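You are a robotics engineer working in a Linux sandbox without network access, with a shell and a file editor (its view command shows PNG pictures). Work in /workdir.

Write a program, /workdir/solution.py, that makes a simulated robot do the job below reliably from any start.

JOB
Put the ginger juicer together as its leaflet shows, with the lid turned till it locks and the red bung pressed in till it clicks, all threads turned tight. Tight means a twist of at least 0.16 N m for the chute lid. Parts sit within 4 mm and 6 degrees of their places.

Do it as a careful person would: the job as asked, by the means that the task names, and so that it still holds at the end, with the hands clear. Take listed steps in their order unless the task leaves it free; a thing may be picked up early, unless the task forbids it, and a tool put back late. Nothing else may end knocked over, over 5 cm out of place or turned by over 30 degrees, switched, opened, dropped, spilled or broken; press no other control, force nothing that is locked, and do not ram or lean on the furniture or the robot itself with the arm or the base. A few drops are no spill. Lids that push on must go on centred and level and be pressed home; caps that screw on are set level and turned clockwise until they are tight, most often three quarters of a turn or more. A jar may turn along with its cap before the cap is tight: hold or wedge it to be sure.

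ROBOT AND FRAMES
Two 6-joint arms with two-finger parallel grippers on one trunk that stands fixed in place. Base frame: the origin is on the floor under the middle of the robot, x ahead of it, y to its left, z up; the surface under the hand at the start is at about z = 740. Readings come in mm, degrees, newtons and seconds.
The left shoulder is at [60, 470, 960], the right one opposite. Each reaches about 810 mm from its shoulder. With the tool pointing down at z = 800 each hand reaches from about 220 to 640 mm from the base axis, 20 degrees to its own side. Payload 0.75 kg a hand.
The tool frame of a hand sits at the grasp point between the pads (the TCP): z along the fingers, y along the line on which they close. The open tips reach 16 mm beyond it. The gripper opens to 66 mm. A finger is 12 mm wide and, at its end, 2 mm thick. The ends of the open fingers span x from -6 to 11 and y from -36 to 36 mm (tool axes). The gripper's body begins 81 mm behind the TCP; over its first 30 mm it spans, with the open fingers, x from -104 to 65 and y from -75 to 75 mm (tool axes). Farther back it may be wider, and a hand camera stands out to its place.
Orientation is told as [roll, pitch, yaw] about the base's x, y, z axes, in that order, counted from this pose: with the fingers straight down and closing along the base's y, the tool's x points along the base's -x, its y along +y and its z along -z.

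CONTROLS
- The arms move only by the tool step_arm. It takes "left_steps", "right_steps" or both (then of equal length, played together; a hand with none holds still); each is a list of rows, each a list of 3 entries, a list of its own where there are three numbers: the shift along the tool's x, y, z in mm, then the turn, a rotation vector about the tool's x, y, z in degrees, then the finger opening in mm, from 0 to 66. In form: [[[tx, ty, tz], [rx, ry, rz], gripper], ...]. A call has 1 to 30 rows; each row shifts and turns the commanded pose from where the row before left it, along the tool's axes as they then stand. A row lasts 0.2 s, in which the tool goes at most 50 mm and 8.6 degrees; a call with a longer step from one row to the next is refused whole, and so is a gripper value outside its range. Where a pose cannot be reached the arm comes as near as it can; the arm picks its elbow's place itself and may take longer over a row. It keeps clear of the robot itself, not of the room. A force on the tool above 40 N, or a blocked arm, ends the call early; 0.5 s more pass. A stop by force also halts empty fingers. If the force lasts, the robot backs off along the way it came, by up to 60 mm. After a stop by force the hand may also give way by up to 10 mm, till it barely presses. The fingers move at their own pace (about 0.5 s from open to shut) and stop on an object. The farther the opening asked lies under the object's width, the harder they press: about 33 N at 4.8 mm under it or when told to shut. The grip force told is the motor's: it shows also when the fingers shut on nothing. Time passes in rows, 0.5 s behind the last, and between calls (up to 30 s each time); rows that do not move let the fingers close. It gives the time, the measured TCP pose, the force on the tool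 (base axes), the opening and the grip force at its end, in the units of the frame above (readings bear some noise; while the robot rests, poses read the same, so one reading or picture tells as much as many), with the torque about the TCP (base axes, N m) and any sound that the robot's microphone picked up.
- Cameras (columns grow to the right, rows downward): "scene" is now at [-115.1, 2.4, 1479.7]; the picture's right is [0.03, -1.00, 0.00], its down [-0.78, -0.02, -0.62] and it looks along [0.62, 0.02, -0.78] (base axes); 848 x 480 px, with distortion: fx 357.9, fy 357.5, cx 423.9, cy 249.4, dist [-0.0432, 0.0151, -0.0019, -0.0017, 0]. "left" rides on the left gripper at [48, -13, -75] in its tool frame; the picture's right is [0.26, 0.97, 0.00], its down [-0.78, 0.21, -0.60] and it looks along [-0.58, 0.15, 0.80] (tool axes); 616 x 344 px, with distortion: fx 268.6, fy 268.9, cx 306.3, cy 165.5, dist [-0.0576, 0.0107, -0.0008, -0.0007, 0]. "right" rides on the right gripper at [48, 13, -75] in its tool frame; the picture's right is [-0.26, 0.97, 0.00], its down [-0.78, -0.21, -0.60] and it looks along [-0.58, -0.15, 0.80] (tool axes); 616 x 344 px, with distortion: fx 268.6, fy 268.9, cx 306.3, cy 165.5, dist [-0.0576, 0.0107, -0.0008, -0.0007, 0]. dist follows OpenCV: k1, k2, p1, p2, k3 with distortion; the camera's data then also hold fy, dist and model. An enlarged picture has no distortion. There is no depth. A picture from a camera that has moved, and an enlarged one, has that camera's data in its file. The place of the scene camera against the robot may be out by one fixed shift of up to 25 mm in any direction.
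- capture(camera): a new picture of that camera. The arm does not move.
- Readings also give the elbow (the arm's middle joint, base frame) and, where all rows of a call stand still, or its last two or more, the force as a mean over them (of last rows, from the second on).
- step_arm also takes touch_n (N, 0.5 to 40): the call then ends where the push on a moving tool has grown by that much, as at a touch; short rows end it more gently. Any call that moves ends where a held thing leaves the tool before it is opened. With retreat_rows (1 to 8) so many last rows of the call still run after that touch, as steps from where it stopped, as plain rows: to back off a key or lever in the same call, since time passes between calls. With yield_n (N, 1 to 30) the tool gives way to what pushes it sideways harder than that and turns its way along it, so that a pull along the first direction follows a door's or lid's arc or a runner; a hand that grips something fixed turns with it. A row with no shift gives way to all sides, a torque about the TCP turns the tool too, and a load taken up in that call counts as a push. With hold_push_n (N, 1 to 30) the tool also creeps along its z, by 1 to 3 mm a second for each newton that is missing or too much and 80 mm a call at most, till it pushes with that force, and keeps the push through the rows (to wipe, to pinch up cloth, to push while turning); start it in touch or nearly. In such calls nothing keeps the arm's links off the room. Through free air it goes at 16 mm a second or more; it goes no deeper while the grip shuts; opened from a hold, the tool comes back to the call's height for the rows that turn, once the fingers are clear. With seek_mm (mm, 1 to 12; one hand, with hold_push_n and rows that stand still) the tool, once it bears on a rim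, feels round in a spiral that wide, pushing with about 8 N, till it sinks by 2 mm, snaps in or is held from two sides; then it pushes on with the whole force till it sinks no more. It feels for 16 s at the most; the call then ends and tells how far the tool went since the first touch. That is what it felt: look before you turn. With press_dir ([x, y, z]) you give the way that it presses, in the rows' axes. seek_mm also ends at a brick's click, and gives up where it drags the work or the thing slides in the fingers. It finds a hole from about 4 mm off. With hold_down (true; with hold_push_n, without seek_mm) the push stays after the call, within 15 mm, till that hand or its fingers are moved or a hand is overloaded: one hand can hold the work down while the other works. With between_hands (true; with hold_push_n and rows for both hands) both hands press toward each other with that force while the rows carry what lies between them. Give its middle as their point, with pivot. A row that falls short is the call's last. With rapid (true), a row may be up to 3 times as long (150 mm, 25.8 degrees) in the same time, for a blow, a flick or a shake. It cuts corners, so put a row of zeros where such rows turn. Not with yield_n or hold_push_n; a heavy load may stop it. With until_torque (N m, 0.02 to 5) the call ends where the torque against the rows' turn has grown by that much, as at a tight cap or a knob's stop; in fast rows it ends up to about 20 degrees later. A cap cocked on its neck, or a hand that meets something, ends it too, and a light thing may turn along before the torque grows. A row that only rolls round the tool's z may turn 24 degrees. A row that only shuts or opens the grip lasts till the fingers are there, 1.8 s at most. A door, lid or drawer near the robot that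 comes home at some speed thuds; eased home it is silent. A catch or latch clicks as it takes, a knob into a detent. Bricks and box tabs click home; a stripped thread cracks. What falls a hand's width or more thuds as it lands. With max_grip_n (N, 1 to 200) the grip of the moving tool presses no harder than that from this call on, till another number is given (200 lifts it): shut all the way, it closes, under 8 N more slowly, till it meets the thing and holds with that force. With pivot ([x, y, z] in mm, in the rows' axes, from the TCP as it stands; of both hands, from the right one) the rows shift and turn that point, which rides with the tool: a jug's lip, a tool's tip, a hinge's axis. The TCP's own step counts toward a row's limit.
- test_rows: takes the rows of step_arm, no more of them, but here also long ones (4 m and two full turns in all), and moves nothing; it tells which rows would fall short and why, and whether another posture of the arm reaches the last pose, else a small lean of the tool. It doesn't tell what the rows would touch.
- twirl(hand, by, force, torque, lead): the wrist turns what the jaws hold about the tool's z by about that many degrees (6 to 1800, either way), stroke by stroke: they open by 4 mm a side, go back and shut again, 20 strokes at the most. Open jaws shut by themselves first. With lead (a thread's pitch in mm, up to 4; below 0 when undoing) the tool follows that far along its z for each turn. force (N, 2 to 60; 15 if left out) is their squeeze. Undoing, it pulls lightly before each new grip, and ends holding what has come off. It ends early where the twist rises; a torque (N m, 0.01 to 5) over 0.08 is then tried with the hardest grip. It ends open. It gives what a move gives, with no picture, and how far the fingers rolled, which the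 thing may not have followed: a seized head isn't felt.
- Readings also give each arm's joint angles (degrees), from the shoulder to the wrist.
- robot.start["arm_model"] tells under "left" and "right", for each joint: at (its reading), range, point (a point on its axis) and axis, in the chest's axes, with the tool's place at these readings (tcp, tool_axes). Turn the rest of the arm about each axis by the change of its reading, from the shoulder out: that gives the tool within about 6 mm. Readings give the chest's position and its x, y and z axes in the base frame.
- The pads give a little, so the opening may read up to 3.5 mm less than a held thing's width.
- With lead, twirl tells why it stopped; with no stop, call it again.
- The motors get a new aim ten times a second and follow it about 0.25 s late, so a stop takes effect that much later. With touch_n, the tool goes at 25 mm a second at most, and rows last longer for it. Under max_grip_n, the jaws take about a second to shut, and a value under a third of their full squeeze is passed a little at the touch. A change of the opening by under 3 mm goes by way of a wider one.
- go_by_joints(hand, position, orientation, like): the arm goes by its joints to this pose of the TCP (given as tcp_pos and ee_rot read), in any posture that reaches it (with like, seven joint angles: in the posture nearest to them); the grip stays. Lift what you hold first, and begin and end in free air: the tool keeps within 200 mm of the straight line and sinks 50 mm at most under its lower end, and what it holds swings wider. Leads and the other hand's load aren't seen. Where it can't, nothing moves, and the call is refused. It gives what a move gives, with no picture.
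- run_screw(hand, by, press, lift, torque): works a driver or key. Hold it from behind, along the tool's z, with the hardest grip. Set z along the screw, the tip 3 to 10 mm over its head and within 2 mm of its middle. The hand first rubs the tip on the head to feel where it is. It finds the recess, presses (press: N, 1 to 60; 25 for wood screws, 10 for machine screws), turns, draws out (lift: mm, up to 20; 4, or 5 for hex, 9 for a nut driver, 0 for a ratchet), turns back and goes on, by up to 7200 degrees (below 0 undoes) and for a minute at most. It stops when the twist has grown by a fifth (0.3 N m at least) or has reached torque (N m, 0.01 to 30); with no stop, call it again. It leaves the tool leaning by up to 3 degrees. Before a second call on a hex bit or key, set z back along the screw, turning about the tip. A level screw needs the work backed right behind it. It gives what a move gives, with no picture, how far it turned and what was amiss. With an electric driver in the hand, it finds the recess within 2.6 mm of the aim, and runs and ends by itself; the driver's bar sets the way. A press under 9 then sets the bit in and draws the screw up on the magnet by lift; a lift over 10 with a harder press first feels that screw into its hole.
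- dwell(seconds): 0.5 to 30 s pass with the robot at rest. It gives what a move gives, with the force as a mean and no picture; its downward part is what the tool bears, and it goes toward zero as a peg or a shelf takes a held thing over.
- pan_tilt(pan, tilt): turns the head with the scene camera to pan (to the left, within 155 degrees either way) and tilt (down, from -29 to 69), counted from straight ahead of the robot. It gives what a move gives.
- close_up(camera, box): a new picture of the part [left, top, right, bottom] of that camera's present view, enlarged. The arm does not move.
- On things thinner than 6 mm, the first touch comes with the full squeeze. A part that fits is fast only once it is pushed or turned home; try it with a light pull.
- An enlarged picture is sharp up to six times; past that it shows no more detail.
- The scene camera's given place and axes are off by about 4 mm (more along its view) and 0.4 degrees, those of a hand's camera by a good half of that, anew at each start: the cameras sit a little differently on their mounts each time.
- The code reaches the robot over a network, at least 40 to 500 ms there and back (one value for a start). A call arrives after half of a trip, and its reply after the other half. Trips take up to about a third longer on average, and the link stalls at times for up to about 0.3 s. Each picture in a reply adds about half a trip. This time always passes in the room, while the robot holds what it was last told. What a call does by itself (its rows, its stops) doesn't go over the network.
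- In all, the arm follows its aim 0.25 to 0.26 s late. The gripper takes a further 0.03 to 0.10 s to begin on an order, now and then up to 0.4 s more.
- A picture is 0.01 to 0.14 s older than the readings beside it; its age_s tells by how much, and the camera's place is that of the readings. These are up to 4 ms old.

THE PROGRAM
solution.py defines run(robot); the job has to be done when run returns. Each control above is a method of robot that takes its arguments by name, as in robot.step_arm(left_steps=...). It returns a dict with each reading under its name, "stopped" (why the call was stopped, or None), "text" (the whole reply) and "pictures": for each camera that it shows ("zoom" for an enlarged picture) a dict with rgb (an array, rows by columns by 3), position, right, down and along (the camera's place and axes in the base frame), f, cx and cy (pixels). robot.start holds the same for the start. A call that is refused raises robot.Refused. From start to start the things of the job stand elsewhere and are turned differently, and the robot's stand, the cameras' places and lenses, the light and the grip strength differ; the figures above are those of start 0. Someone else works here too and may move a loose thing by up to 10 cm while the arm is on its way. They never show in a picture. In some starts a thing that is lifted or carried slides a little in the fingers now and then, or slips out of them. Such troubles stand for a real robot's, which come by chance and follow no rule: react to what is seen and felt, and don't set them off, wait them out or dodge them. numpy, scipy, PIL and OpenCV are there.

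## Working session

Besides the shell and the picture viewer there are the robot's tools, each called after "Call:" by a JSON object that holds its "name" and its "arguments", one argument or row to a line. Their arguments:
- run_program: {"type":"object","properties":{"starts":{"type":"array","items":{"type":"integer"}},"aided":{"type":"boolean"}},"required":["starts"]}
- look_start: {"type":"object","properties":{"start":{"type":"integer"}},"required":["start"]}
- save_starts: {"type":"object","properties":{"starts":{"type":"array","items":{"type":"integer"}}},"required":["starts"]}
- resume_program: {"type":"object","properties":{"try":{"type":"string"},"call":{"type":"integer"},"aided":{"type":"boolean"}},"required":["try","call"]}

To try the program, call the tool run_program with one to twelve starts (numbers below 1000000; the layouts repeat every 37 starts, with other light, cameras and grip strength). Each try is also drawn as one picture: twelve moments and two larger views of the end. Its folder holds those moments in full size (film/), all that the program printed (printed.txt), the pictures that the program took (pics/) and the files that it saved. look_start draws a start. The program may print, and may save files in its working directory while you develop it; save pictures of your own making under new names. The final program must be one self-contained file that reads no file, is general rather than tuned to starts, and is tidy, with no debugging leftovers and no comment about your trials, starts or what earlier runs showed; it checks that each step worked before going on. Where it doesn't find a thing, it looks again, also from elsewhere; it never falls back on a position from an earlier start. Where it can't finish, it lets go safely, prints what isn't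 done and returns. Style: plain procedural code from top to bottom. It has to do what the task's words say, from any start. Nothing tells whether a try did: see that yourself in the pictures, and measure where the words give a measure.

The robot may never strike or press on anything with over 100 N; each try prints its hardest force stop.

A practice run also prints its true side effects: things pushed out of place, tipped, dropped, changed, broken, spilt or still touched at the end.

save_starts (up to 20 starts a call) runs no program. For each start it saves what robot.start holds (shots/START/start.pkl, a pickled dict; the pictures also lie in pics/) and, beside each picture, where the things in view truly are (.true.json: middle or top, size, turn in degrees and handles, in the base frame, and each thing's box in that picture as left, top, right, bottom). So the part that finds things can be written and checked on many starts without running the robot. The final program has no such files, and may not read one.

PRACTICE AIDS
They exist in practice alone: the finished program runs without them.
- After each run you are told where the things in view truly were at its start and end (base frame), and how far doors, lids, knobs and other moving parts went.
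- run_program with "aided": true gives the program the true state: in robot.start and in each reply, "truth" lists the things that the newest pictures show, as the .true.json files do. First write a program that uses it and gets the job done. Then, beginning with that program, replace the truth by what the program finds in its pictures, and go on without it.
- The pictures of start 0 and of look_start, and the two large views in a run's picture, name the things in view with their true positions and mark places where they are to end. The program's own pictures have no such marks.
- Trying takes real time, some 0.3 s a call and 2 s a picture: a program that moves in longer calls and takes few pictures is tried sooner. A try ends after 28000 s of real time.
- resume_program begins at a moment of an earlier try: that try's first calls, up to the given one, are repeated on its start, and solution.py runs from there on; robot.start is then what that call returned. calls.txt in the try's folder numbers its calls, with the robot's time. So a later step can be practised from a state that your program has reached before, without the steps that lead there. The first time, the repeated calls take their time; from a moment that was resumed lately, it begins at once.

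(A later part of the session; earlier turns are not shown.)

```bash
cd /workdir; ls; ls src dev; wc -l src/*.py; ls runs | tail -20
```

```text
dev
pics
runs
shots
solution.py
src
start0
dev:
__pycache__
build.sh
calib1.pkl
calib1.py
calib2.py
calib3.py
colour_stats.py
devlib.py
driver.py
early.py
err_model.py
finger_fit.py
gbj.py
hand_data.py
hand_fit.pkl
hand_fit.py
harness.py
jl.py
load.py
looks.py
margins.py
margins2.py
par.json
plan_all.py
plan_fast.py
plan_lid.py
plan_pinch.py
pr.sh
pshapes.py
res.sh
servo1.py
servo2.py
servo3.py
shape_fit.py
show_raw.py
show_vs.py
showlog.py
st.py
test_survey.py
tools.py
truthjob.py

src:
10_geometry.py
20_shapes.py
30_fitting.py
40_arm.py
50_motion.py
55_routes.py
60_looking.py
65_survey.py
68_finding.py
70_planning.py
80_handling.py
82_fetching.py
85_fastening.py
90_main.py
   235 src/10_geometry.py
   123 src/20_shapes.py
   184 src/30_fitting.py
    60 src/40_arm.py
   185 src/50_motion.py
   134 src/55_routes.py
   131 src/60_looking.py
   281 src/65_survey.py
   152 src/68_finding.py
   160 src/70_planning.py
   280 src/80_handling.py
   104 src/82_fetching.py
   163 src/85_fastening.py
    97 src/90_main.py
  2289 total
027_start32
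027_start35
027_start4
027_start6
028_start0
028_start2
028_start7
029_start2
030_start2
031_start2
032_start0
032_start10
032_start22
032_start3
032_start30
032_start7
033_start13
034_start13
034_start22
035_start22
```

```bash
cd /workdir; cat src/70_planning.py src/82_fetching.py
```

```text
# ---------------------------------------------------------------- choosing grasps

TILTS = (-78, -68, -62, -57, -50, -40, -30, -15, 0, 12, 22, 30, 37, 44, 50, 57, 68, 80)
AZIMUTHS = range(0, 360, 15)


def grasp_on(grip, azimuth, tilt):
    """The tool's pose in a part's frame; a positive tilt brings the hand's camera over the part."""
    radius, height, _, end = grip
    R = about_z(azimuth) @ about_y(tilt) @ TOOL_DOWN
    along_wall = -(tilt + 6) ** 3 / 20000 if radius else 0
    return frame([0, 0, height], np.diag([1, end, end])) @ frame(about_z(azimuth) @ [along_wall, radius, 0] - R @ PAD, R)


def opening_for(grip, letting_go=False):
    return min(WIDEST, grip[2] + (9 if letting_go else 20))


@functools.cache
def grasps_of(name):
    """All ways to hold a part, by grip, tilt and azimuth: the grips, the tool's poses, and what speaks against each."""
    grips = [(side * grip[0],) + grip[1:] for grip in PARTS[name]['grips'] for side in ((-1, 1) if grip[0] else (1,))]
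    poses = np.array([[[grasp_on(grip, azimuth, tilt) for azimuth in AZIMUTHS] for tilt in TILTS] for grip in grips])
    costs = np.full(poses.shape[:3], np.inf)
    for g, t, a in np.ndindex(costs.shape):
        pinched, tilt = grips[g][0] != 0, TILTS[t]
        if a and name != 'bowl':
            costs[g, t, a] = costs[g, t, 0]
        elif abs(tilt) < 60 or not pinched:
            if gap_to(SHAPES[name], apply(poses[g, t, a], hand_points(opening_for(grips[g]))[1])).min() > 5:
                costs[g, t, a] = ((tilt - 30) / 40) ** 2 + (tilt / 60) ** 4 + pinched * (1.5 * (grips[0][0] == 0) + (tilt / 48) ** 6)
    return grips, poses, costs


def way_out(T):
    """The direction nearest to straight up in which the fingers slide off what lies between them."""
    return unit(UP - T[2, 1] * T[:3, 1])


def stance(job, arm, tree, T, width, retreat, least=2.5):
    """What speaks against having the fingers at T and drawing them back from there, and the joints for T."""
    q = joints_to(arm, T)
    high = None if q is None else joints_to(arm, raised(T, 1, retreat))
    if high is None or np.abs(high - q).max() > 40:
        return np.inf, np.zeros(6)
    ends, body = hand_points(width)
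    tips = clearance(job, tree, apply(T, ends), 12.0)
    rest = clearance(job, tree, np.vstack([apply(T, body), forearm_points(arm['hand'], q)]), 30.0) if tips > least else 0
    if rest < 7:
        return np.inf, q
    spare = np.min([q - JOINT_LOW, JOINT_HIGH - q, high - JOINT_LOW, JOINT_HIGH - high], axis=0)
    cramp = (np.maximum(1 - spare / [20, 8, 22, 30, 20, 10], 0) ** 2).sum()
    return 2.5 * cramp + 2 * (1 - tips / 12) ** 2 + 4 * (1 - rest / 30) ** 2 + 0.3 * abs(q[3]) / 90, q


def stances(job, arm, tree, name, T, rise=45, letting_go=False):
    """For all ways to hold a part that is at T: the cost of the arm's stance, and its joints."""
    grips, poses, own = grasps_of(name)
    costs, joints, tools = np.full(own.shape, np.inf), np.zeros(own.shape + (6,)), T @ poses
    wrists = tools[..., :3, 3] - HAND_LENGTH * tools[..., :3, 2] - SHOULDER[arm['hand']]
    hopeful = (tools[..., 2, 2] < -0.15) & (np.abs(tools[..., 2, 1]) < 0.6) & (np.linalg.norm(wrists, axis=-1) < 630)
    for g, t, a in np.argwhere(hopeful & (own < np.inf)):
        tool = tools[g, t, a]
        cost, joints[g, t, a] = stance(job, arm, tree, tool, opening_for(grips[g], letting_go), rise * way_out(tool))
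        costs[g, t, a] = cost + 3 * tool[2, 1] ** 2
    return costs, joints


def swing_cost(turned):
    return (turned[..., 3] / 140) ** 4 + (turned[..., 5] / 200) ** 4


def best_move(arm, name, taking, leaving):
    """The best pairing of a stance for taking a part with one for leaving it. All parts but the bowl are round."""
    grips, poses, own = grasps_of(name)
    costs = (own + taking[0])[..., None] + leaving[0][:, :, None, :] + swing_cost(taking[1][:, :, :, None] - leaving[1][:, :, None, :])
    if name == 'bowl':
        costs = costs + np.where(np.eye(len(AZIMUTHS)), 0, np.inf)
    g, t, a, _ = np.unravel_index(costs.argmin(), costs.shape)
    return dict(cost=costs.min(), arm=arm, grip=grips[g], grasp=poses[g, t, a])


def seat_of(job, name):
    """Where a part belongs now: on the axis of the part that takes it; the auger also has to meet the shaft."""
    base, into = job['things']['base']['T'], PARTS[name]['into']
    T = base @ frame(PARTS[name]['seat'])
    if name == 'bung':
        T[:3, 3] = apply(job['things'][into]['T'], PARTS[name]['seat'] - PARTS[into]['seat'])
    elif into != 'base':
        axis = job['things'][into]['T']
        mouth = apply(axis, [0, 0, T[2, 3] + PARTS[name]['entry'] - axis[2, 3]])[:2]
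        T[:2, 3] += (mouth - T[:2, 3]) * (0.4 if name == 'auger' else 1)
    return T


def rise_from_seat(name):
    return PARTS[name]['entry'] + 18 - PARTS[name]['fall']


def free_spots(job, name, lying, count):
    """Poses on the board, between the arms, in which a part can be left to be taken anew; the best come first."""
    board, form = job['things']['board']['T'], SHAPES[name]
    grid = np.stack(np.meshgrid(*[np.arange(-half + 30, half - 29, 12) for half in BOARD_HALF], [12.0]), -1)
    places = apply(board, grid.reshape(-1, 3))
    others = cKDTree(surface(others_than(job, name))[:, :2])
    farthest = np.max([np.linalg.norm((places - at)[:, :2], axis=1) for at in SHOULDER.values()], axis=0)
    standing = [(about_z(yaw), places) for yaw in (range(0, 360, 45) if name == 'bowl' else (0,))]
    spots = []
    for R, origins in lying_poses(job, name, places, 30) if lying else standing:
        points = form['skin'][:, :3] @ R.T
        rim, foot = (p[ConvexHull(p[:, :2], qhull_options='QJ').vertices] for p in (points, points[points[:, 2] < points[:, 2].min() + 6]))
        rim = np.vstack([rim[::1 + len(rim) // 24], points[::len(points) // 12]])
        room = others.query((origins[:, None] + rim)[..., :2], distance_upper_bound=60)[0].min(1)
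        on_board = (np.abs(apply(inverse(board), origins[:, None] + foot)[..., :2]) < BOARD_HALF - 6).all((1, 2))
        merit = np.where(on_board & (room > 14), 2.5 * np.minimum(room, 50) - np.maximum(farthest, 560), -np.inf)
        for rank in range(count):
            if merit.max() > -np.inf:
                spots.append((merit.max() - 100 * rank, frame(origins[merit.argmax()], R)))
                merit[np.linalg.norm(places - places[merit.argmax()], axis=1) < 55] = -np.inf
    return [T for _, T in sorted(spots, key=lambda spot: -spot[0])]


def plan_move(job, name, to_seat):
    """The next move for a part: to its seat, or to a spot from which it gets there more easily."""
    arms, tree, T = job['arms'].values(), obstacles(job, name), job['things'][name]['T']
    seat = raised(seat_of(job, name), PARTS[name]['fall'])
    goals = [([stances(job, arm, tree, name, seat, rise_from_seat(name), True) for arm in arms], None, 0.0)]

    def cheapest(here, goals):
        moves = [dict(best_move(arm, name, *pair), spot=spot, onward=onward)
                 for there, spot, onward in goals for arm, *pair in zip(arms, here, there)]
        moves = [dict(move, cost=move['cost'] * (1 if move['spot'] is None else 0.5) + move['onward']) for move in moves]
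        return min(moves, key=lambda move: move['cost'])

    taking = [stances(job, arm, tree, name, T) for arm in arms]
    best, enough = cheapest(taking, goals) if to_seat else dict(cost=np.inf), 4.5
    for lying in (False, True) if T[2, 2] < 0.7 else (False,):
        for spot in free_spots(job, name, lying, 3 if lying or name == 'bowl' else 6):
            if best['cost'] < enough:
                break
            there = [stances(job, arm, tree, name, spot) for arm in arms]
            goal = (there, spot, cheapest(there, goals if lying else goals[:1])['cost'] + 2.0)
            best, enough = min(best, cheapest(taking, [goal]), key=lambda move: move['cost']), enough + 0.2
            if not lying and goal[2] < np.inf:
                goals.append(goal)
    if best['cost'] == np.inf:
        raise Trouble('no hand can take the %s to its place' % name)
    return best


def best_spin(job, arm, T, rise, spins=range(0, 360, 6)):
    """The turn of the held part about its own axis with which it is best left at T, and its cost."""
    tree, options = obstacles(job, arm['held']), []
    for spin in (0,) if arm['held'] == 'bowl' else spins:
        tool = T @ frame(R=about_z(spin)) @ arm['grasp']
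        cost, q = stance(job, arm, tree, tool, opening_for(arm['grip'], True), rise * way_out(tool), 1.0)
        options.append((cost + 3 * tool[2, 1] ** 2 + swing_cost(q - arm['q']), spin))
    return min(options)


# ---------------------------------------------------------------- fetching parts from behind the base

SHAFT_GRIP = (0, 115, 10.8, 1)
SOFTNESS = np.array([0.35, 0.15, 0.15, 0.4, 0.4, 0.0])
HARD = 8.0


def cost_of_taking(job, name):
    tree, T = obstacles(job, name), job['things'][name]['T']
    return min((grasps_of(name)[2] + stances(job, arm, tree, name, T)[0]).min() for arm in job['arms'].values())


def with_base_slid(job, by):
    """The job as it would stand with the base slid lengthwise by so many mm."""
    base = job['things']['base']
    return dict(job, things=dict(job['things'], base=dict(base, T=base['T'] @ frame([by, 0, 0]))))


def when_due(job, name):
    """The job as it will stand when a part's turn comes."""
    later = dict(job, things=dict(job['things']))
    for other in itertools.takewhile(lambda other: other != name, PARTS):
        later['things'][other] = dict(shape=SHAPES[other], T=later['things']['base']['T'] @ frame(PARTS[other]['seat']))
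    return later


def plan_slide(job, by):
    """The arm and the grasp on the shaft with which the base is best slid lengthwise; at no finite cost if it has no room."""
    ends = [(end['things']['base']['T'], obstacles(end, None)) for end in (job, with_base_slid(job, by))]
    swept = np.vstack([apply(between(ends[0][0], ends[1][0], share), SHAPES['base']['skin'][::2, :3]) for share in (0.3, 0.65, 1)])
    if obstacles(job, 'base').query(swept)[0].min() < 10 or ground_under(job, apply(ends[1][0], [np.sign(by) * 140, 0, 0])) != BOARD_Z:
        return dict(cost=np.inf)
    moves = []
    for arm, azimuth, tilt in itertools.product(job['arms'].values(), AZIMUTHS, (-44, -30, 0, 15, 30, 44)):
        grasp = grasp_on(SHAFT_GRIP, azimuth, tilt)
        (first, q0), (last, q1) = (stance(job, arm, tree, T @ grasp, opening_for(SHAFT_GRIP), 35 * UP) for T, tree in ends)
        moves.append(dict(cost=first + last + swing_cost(3 * (q1 - q0)) + (tilt / 60) ** 2, arm=arm, grip=SHAFT_GRIP, grasp=grasp))
    return min(moves, key=lambda move: move['cost'])


def drag(job, arm, goal):
    """Pull what the fingers grip to a point on the same level. The aim leads by as much as the pull bends the soft joints."""
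    start, pull = true_pose(arm), 12.0
    for _ in range(22):
        here = np.r_[true_pose(arm)[:2, 3], goal[2]]
        ahead = goal - here
        q = joints_to(arm, frame(here + min(np.linalg.norm(ahead), 10) * unit(ahead), start[:3, :3]), 5)
        if np.linalg.norm(ahead) < 8 or q is None:
            break
        torques = np.degrees(jacobian(arm['hand'], q)[:3].T @ (pull * unit(ahead) + 8 * UP)) / 1000
        reply = send(job, arm, np.linspace(arm['aim'], aim_for(arm, q, 0) + SOFTNESS * torques, 5)[1:])
        went = (true_pose(arm)[:3, 3] - here) @ unit(ahead)
        pull = np.clip(pull + 0.6 * (9 - went), 0, 30)
        say('drag', true_pose(arm)[:3, 3], round(went), round(pull), last_force(arm['hand']), last_text())  # dev
        if reply['stopped'] and is_empty(arm):
            break
    send(job, arm, np.linspace(arm['aim'], aim_for(arm, arm['q'], 0), 5)[1:])


def slide_base(job, by, move):
    """Draw the bare base lengthwise by its shaft. The board may creep along, so all is surveyed anew."""
    arm, base = move['arm'], job['things']['base']
    say('SLIDE', by, arm['hand'], move['cost'], tr_line('base', 'board'))  # dev
    approach(job, 'base', move)
    look(job, arm, base=1.5)
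    seize(job, 'base', move)
    gripped = true_pose(arm)[:3, 3]
    drag(job, arm, gripped + by * base['T'][:3, 0])
    base['T'], arm['held'] = raised(base['T'], 1, (true_pose(arm)[:3, 3] - gripped) * [1, 1, 0]), 'base'
    let_go(job, arm, base['T'])
    park(job, arm)
    for name in loose_parts(job):
        forget(job, name)
    survey(job)
    say('slid', tr_line('base', 'board'))  # dev


def cost_of_fetching(job, name):
    with contextlib.suppress(Trouble):
        return max(cost_of_taking(job, name), plan_move(job, name, False)['cost'] - 3)
    return np.inf


def fetch(job, name):
    """One step towards having a part where it can be taken when its turn comes. Tells whether there is nothing left to gain."""
    if name not in job['things'] or job['things'][name].pop('doubtful', False):
        hunt(job, name)
    if name not in loose_parts(job):
        return move_part(job, name, False)
    later = cost_of_taking(when_due(job, name), name)
    if later < HARD:
        return True
    now = cost_of_fetching(job, name)
    slides = [(by, plan_slide(job, by)) for by in (-140, -110, -80, -50, 50, 80, 110, 140) if now > HARD]
    slides = [(cost_of_fetching(with_base_slid(job, by), name) + abs(by) / 200, by, move) for by, move in slides if move['cost'] < np.inf]
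    cost, by, move = min(slides, key=lambda slide: slide[0], default=(np.inf, 0, None))
    say('FETCH', name, now, later, [(round(c, 1), b) for c, b, _ in slides])  # dev
    if cost < now - 3:
        return slide_base(job, by, move)
    if now < later - 3:
        return move_part(job, name, False)
    return True
```

```bash
cd /workdir; cat src/80_handling.py src/90_main.py
```

```text
# ---------------------------------------------------------------- taking and placing

def depth_of(thing, tool, grip, out):
    """How far the fingers have to draw back from a grasp to be clear of the part."""
    points = surface([thing])
    aside = np.linalg.norm(np.cross(points - apply(tool, PAD), out), axis=1)
    near = points[aside < aside.min() + grip[2] / 2 + 14]
    return max((near @ out).max() - (apply(tool, hand_points(opening_for(grip))[0]) @ out).min(), 0.0)


def hover(job, arm, T, out, heights):
    """Travel to the first of these heights over T that the arm reaches; it is the way back from there on."""
    for height in heights:
        q = joints_to(arm, raised(T, height, out), 4)
        if q is not None:
            travel(job, arm, q)
            arm['exit'] = raised(T, height, out)
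            return
    raise Trouble('a pose is out of reach')


def withdraw(job, arm):
    """Draw the hand back the way it came in."""
    T, arm['exit'] = arm['exit'], None
    if T is not None:
        glide(job, arm, T, 7)


def lose(job, name, why):
    if name in PARTS:
        forget(job, name)
    raise Trouble('the %s %s' % (name, why))


def sight(job, arm, name):
    """Look at a part that is to be taken. Tells whether it lies as it was thought to."""
    thing = job['things'][name]
    before, fallen = thing['T'], thing['T'][2, 2] < 0.7
    seen = look(job, arm, middle_of(thing) if fallen else None, **{name: 2.0})
    if well_seen(seen, 'all', 0.45) and (fallen or not well_seen(seen, name, 0.7)):
        flipped = thing['T'] @ frame(2 * thing['shape']['middle'] * UP, np.diag([1, -1, -1]))
        if refit(job, arm['views'], name, [thing['T'], flipped] if fallen else [before], 3.5, 7) > 0.6:
            seen = look(job, arm, **{name: 1.0})
    if not well_seen(seen, name, 0.6):
        arm['oriented'] = well_seen(seen, 'all', 0.3)
        lose(job, name, 'is not where it was')
    for other in loose_parts(job):
        if other in seen and seen[other][0] < 0.3 and seen[other][1] > 60:
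            lose(job, other, 'is not where it was')
    return angle_between(before[:3, 2], thing['T'][:3, 2]) < 25


def is_empty(arm):
    return arm['width'] < max(0.5 * arm['grip'][2] - 5, 0.3)


def check_hold(job, arm, from_head=None, **loose):
    """Look, and make sure that the part still is between the pads."""
    name = arm['held']
    seen = look(job, arm, from_head, **loose)
    pads = [PAD + [x, side * arm['width'] / 2, z] for x in (-4, 4) for side in (-1, 1) for z in (-8, 0, 4)]
    gap = gap_to(SHAPES[name], apply(arm['grasp'], pads)).min()
    if not well_seen(seen, name, 0.5) or gap > 3.5 or is_empty(arm):
        say('hold', gap, arm['width'], seen.get(name))  # dev
        lose(job, name, 'is not in the hand')
    return seen


def approach(job, name, move):
    """Bring the open hand over a thing, as for the planned grasp."""
    arm, thing, grip = move['arm'], job['things'][name], move['grip']
    park(job, other_arm(job, arm))
    take_bearings(job, arm)
    tool = thing['T'] @ move['grasp']
    depth = depth_of(thing, tool, grip, way_out(tool))
    arm['opening'] = opening_for(grip)
    hover(job, arm, tool, way_out(tool), [depth + 28, depth + 18, depth + 9])


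def seize(job, name, move):
    """Lower the fingers round a thing and shut them."""
    arm, thing, grip, grasp = move['arm'], job['things'][name], move['grip'], move['grasp']
    out = way_out(thing['T'] @ grasp)
    depth = depth_of(thing, thing['T'] @ grasp, grip, out)
    settle(job, arm, raised(thing['T'] @ grasp, depth + 5, out), within=2.0)
    if not well_seen(look(job, arm, **{name: 0.7}), name):
        lose(job, name, 'is not where it was')
    tool = thing['T'] @ grasp
    arm['exit'] = raised(tool, depth + 9, out)
    settle(job, arm, raised(tool, depth + 3, out), within=1.0 if arm['opening'] == WIDEST else 1.6)
    glide(job, arm, tool, 5)
    for _ in range(3):
        if 1.8 < np.linalg.norm(miss(arm, tool, PAD)) < 9:
            nudge(job, arm, tool)
    say('take miss', miss(arm, tool, PAD))  # dev
    if miss(arm, tool, PAD) @ out > 5:
        raise Trouble('the fingers do not get round the %s' % name)
    held = inverse(thing['T']) @ true_pose(arm)
    arm['grip'], arm['grasp'] = grip, held @ frame([0, apply(inverse(held), grasp[:3, 3])[1], 0])
    set_fingers(job, arm, 0)
    say('width', arm['width'])  # dev
    if is_empty(arm):
        lose(job, name, 'is not between the fingers')


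def lift(job, arm, name):
    """Lift a part that the fingers are shut on, clear of what it stands on or in."""
    on_juicer = np.linalg.norm((job['things'][name]['T'] - seat_of(job, name))[:2, 3]) < 15
    rises = [PARTS[name]['entry'] + more for more in (18, 8)] if on_juicer else [30, 20, 12]
    rise = next((rise for rise in rises if joints_to(arm, raised(true_pose(arm), rise), 4) is not None), rises[-1])
    arm['held'], arm['exit'] = name, None
    job['lifted'].add(name)
    glide(job, arm, raised(true_pose(arm), rise), 6)
    check_hold(job, arm)


def choose_place(job, arm, to_seat, spot):
    """Where the held part is to be left, as it now sits in the hand: as planned if that can be done, else on a free spot.

    None stands for its seat.
    """
    name = arm['held']
    if spot is not None and best_spin(job, arm, spot, 30)[0] < np.inf:
        return spot
    if to_seat and best_spin(job, arm, raised(seat_of(job, name), PARTS[name]['fall']), rise_from_seat(name))[0] < np.inf:
        return None
    for lying in (False, True):
        options = [(best_spin(job, arm, T, 30, range(0, 360, 15))[0], T) for T in free_spots(job, name, lying, 6)]
        if options and min(cost for cost, _ in options) < np.inf:
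            return min(options, key=lambda option: option[0])[1]
    raise Trouble('there is no place to leave the %s' % name)


def hand_for(arm, T, height):
    """Where the hand is when the part that it holds is so high over T."""
    return raised(T @ arm['grasp'], height)


def foot_of(arm):
    return inverse(arm['grasp'])[:3, 3]


def too_high(arm, T, height):
    return miss(arm, hand_for(arm, T, height), foot_of(arm))[2]


def line_up(job, arm, place, entry, fall, loose):
    """Bring the held part over its place and start it into what takes it. Tells whether it went in."""
    hover(job, arm, hand_for(arm, place(), entry), UP, [20, 13, 7])
    for height in (entry + 7, entry + 3):
        seen = check_hold(job, arm, apply(place(), entry * UP) if loose else None, **loose)
        if loose and (seen['all'][0] < 0.5 or (seen['base'][0] < 0.4 and seen['base'][1] > 150)):
            arm['oriented'] = seen['all'][0] > 0.5
            raise Trouble('the juicer is not where it was')
        settle(job, arm, hand_for(arm, place(), height), foot_of(arm), within=2.0 if height > entry + 5 or not loose else 0.9)
        say('hover miss', miss(arm, hand_for(arm, place(), height), foot_of(arm)))  # dev
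    arm['exit'] = hand_for(arm, place(), entry + 10)
    if entry - fall < 15:
        return True
    glide(job, arm, hand_for(arm, place(), entry - 9), 4)
    look(job, arm)
    say('entry miss', miss(arm, hand_for(arm, place(), entry - 9), foot_of(arm)))  # dev
    return too_high(arm, place(), entry - 9) < 7.5


def set_down(job, arm, T, fall):
    """Lower the held part till it is as near to T as it is let fall. Tells whether it got there."""
    if too_high(arm, T, fall) > 7:
        glide(job, arm, hand_for(arm, T, fall), 4)
    for beyond in (0.5, 2.0, 4.0):
        if 0.7 + 0.4 * fall < too_high(arm, T, fall) < 16 - 4 * beyond:
            nudge(job, arm, hand_for(arm, T, fall - beyond), False)
    look(job, arm)
    say('seat miss', arm['held'], miss(arm, hand_for(arm, T, fall), foot_of(arm)))  # dev
    return too_high(arm, T, fall) < 3.5 + 0.1 * fall


def turn_onto_shaft(job, arm, T):
    """Turn the auger over the end of the hexagon shaft, a third of a side at a time, till it goes down.

    Gives the turn at which it did, or None.
    """
    spin, spins, fall = 0, [-40, -20, 20, 40], PARTS['auger']['fall']
    while spins:
        glide(job, arm, hand_for(arm, T @ frame(R=about_z(spin)), SHAFT_END + 5), 4)
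        cost, spin = best_spin(job, arm, raised(T, fall), 30, spins)
        if cost == np.inf:
            break
        turned = T @ frame(R=about_z(spin))
        glide(job, arm, hand_for(arm, turned, SHAFT_END + 5))
        arm['exit'] = hand_for(arm, turned, PARTS['auger']['entry'] + 5)
        check_hold(job, arm)
        settle(job, arm, hand_for(arm, turned, SHAFT_END + 3), foot_of(arm), within=1.3)
        if set_down(job, arm, turned, fall):
            return spin
        spins = [other for other in spins if (other - spin) % 60]


def let_go(job, arm, T):
    """Open the fingers and draw them off the part, which is to come to rest at T."""
    name, tool = arm['held'], true_pose(arm)
    thing, out = job['things'][name], way_out(tool)
    released, thing['T'], arm['held'] = thing['T'], T, None
    set_fingers(job, arm, opening_for(arm['grip'], True))
    depth = depth_of(dict(thing, T=released), tool, arm['grip'], out)
    rise = next((depth + more for more in (22, 14) if joints_to(arm, raised(tool, depth + more, out), 4) is not None), depth + 6)
    arm['exit'] = raised(tool, rise, out)
    withdraw(job, arm)
    return released


def is_seated(job, name):
    T, seat = job['things'][name]['T'], seat_of(job, name)
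    off = apply(inverse(seat), T[:3, 3])
    if np.linalg.norm(off) < 30: say('seated?', name, off, angle_between(T[:3, 2], UP))  # dev
    return (np.hypot(*off[:2]) < 3.8 and -3 - PARTS[name]['sinks'] < off[2] < 2.8
            and angle_between(T[:3, 2], UP) < (9 if name == 'bung' else 4.5))


def put(job, arm, to_seat, spot=None):
    """Set the held part on its seat, or on a spot of the board, let go and see how it has come to rest."""
    name = arm['held']
    info, spot = PARTS[name], choose_place(job, arm, to_seat, spot)
    entry, fall, rise = (info['entry'], info['fall'], rise_from_seat(name)) if spot is None else (0, 0, 30)
    loose = under(name) if spot is None else {}
    spins = range(0, 360, 5)

    def place():
        return (seat_of(job, name) if spot is None else spot) @ frame(R=about_z(spin))

    for attempt in range(3):
        spin = 0
        cost, spin = best_spin(job, arm, raised(place(), fall), rise, spins)
        if cost == np.inf:
            raise Trouble('the hand cannot bring the %s to its place' % name)
        if line_up(job, arm, place, entry, fall, loose):
            further = 0 if set_down(job, arm, place(), fall) else None
            if further is None and name == 'auger' and spot is None:
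                further = turn_onto_shaft(job, arm, place())
            if further is not None:
                spin += further
                break
        withdraw(job, arm)
        spins = [other for other in spins if abs(other - spin) > 5]
    else:
        raise Trouble('the %s does not go down' % name)
    rest = place()
    released = let_go(job, arm, rest)
    job['mounted'] += [name] * (spot is None)
    look(job, arm, middle_of(job['things'][name]), **{name: 1.0}, **loose)
    share = refit(job, arm['views'], name, [job['things'][name]['T'], released], *((1.0, 1.5) if spot is None else (2.5, 4)))
    if share < 0.5:
        lose(job, name, 'has not stayed where it was put')
    if spot is None and not is_seated(job, name):
        job['mounted'].remove(name)


def move_part(job, name, to_seat=True):
    """One move of a part towards its seat; onto it only if that is asked for."""
    for arm in job['arms'].values():
        if arm['held']:
            take_bearings(job, arm)
            return put(job, arm, to_seat and arm['held'] == name)
    if name not in job['things']:
        hunt(job, name)
    move = plan_move(job, name, to_seat)
    report_plan(job, name, move)  # dev
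    arm = move['arm']
    approach(job, name, move)
    if not sight(job, arm, name):
        withdraw(job, arm)
    elif is_seated(job, name):
        job['mounted'].append(name)
        withdraw(job, arm)
    else:
        seize(job, name, move)
        lift(job, arm, name)
        put(job, arm, to_seat, move['spot'])


# ---------------------------------------------------------------- the job

FASTENING = {'bung': press_bung, 'lid': turn_lid}
MOST_TRIES = 9


def steps_left(job):
    """What is still to do, in the leaflet's order."""
    steps = [(verb, name) for name in PARTS for verb in ('mount', 'fasten') if verb == 'mount' or name in FASTENING]
    return [(verb, name) for verb, name in steps if name not in job['mounted' if verb == 'mount' else 'fastened']]


def begin(robot):
    """Calibrate the hands' cameras, swing the arms out of the head's view and point the head at the table."""
    job = dict(robot=robot, things={}, mounted=[], fastened=[], lifted=set(), pinches=0, lid_turn=0.0, sounds=[],
               arms={hand: new_arm(robot.start, hand) for hand in HANDS})
    JOB.update(job); job = JOB  # dev
    for arm in job['arms'].values():
        calibrate_camera(arm, robot.start)
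        drive(job, arm, rows_through(arm['hand'], [arm['q'], rest_for(arm)]))
    for pan, tilt in ((0, 50), (-6, 46), (6, 54)):
        robot.pan_tilt(pan=pan, tilt=tilt)
        job['scene'], job['things'] = view_of(robot.capture(camera='scene')['pictures']['scene']), {}
        try:
            survey(job)
            break
        except Trouble as trouble:
            print('Looking again:', trouble)
    return job


def clear_hands(job):
    """Draw both hands out of the work and to their rest. A hand keeps a part that it is seen to hold."""
    for arm in job['arms'].values():
        with contextlib.suppress(Trouble):
            if arm['held']:
                check_hold(job, arm)
        if not arm['held'] and arm['opening'] < arm['width'] + 4:
            set_fingers(job, arm, max(arm['width'] + 9, 20), max_grip_n=200)
        for retreat in (lambda: withdraw(job, arm), lambda: park(job, arm), lambda: glide(job, arm, raised(true_pose(arm), 40)),
                        lambda: park(job, arm)):
            with contextlib.suppress(Trouble):
                if np.abs(rest_for(arm) - arm['q']).max() > 4:
                    retreat()


def attempt(job, action, *arguments):
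    """Do something. After any trouble, step back and survey the table anew."""
    checkpoint(job, action, arguments)  # dev
    try:
        return action(job, *arguments)
    except (Trouble, job['robot'].Refused) as trouble:
        say('TROUBLE', trouble, last_text())  # dev
        print('Stepping back:', trouble)
        clear_hands(job)
        with contextlib.suppress(Trouble):
            survey(job)


def prepare(job):
    """Find every part and bring forward those that the base or the growing juicer would hide from the hands."""
    for name in PARTS:
        for _ in range(6):
            if attempt(job, fetch, name):
                break


def assemble(job):
    """Do the steps in their order, each till it has worked, and look the juicer over at the end."""
    tries = collections.Counter()
    while steps_left(job):
        step = verb, name = steps_left(job)[0]
        tries[step] += 1
        if tries[step] > MOST_TRIES:
            return
        if verb == 'mount':
            attempt(job, move_part, name)
        else:
            attempt(job, FASTENING[name])
        if not steps_left(job):
            clear_hands(job)
            attempt(job, survey)


def run(robot):
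    job = begin(robot)
    if 'base' in job['things']:
        prepare(job)
        assemble(job)
        for arm in job['arms'].values():
            if arm['held']:
                attempt(job, put, arm, False)
        clear_hands(job)
    left = ['%s the %s' % step for step in steps_left(job)]
    print('Not done: ' + ', '.join(left) if left else 'The juicer is put together.')
```

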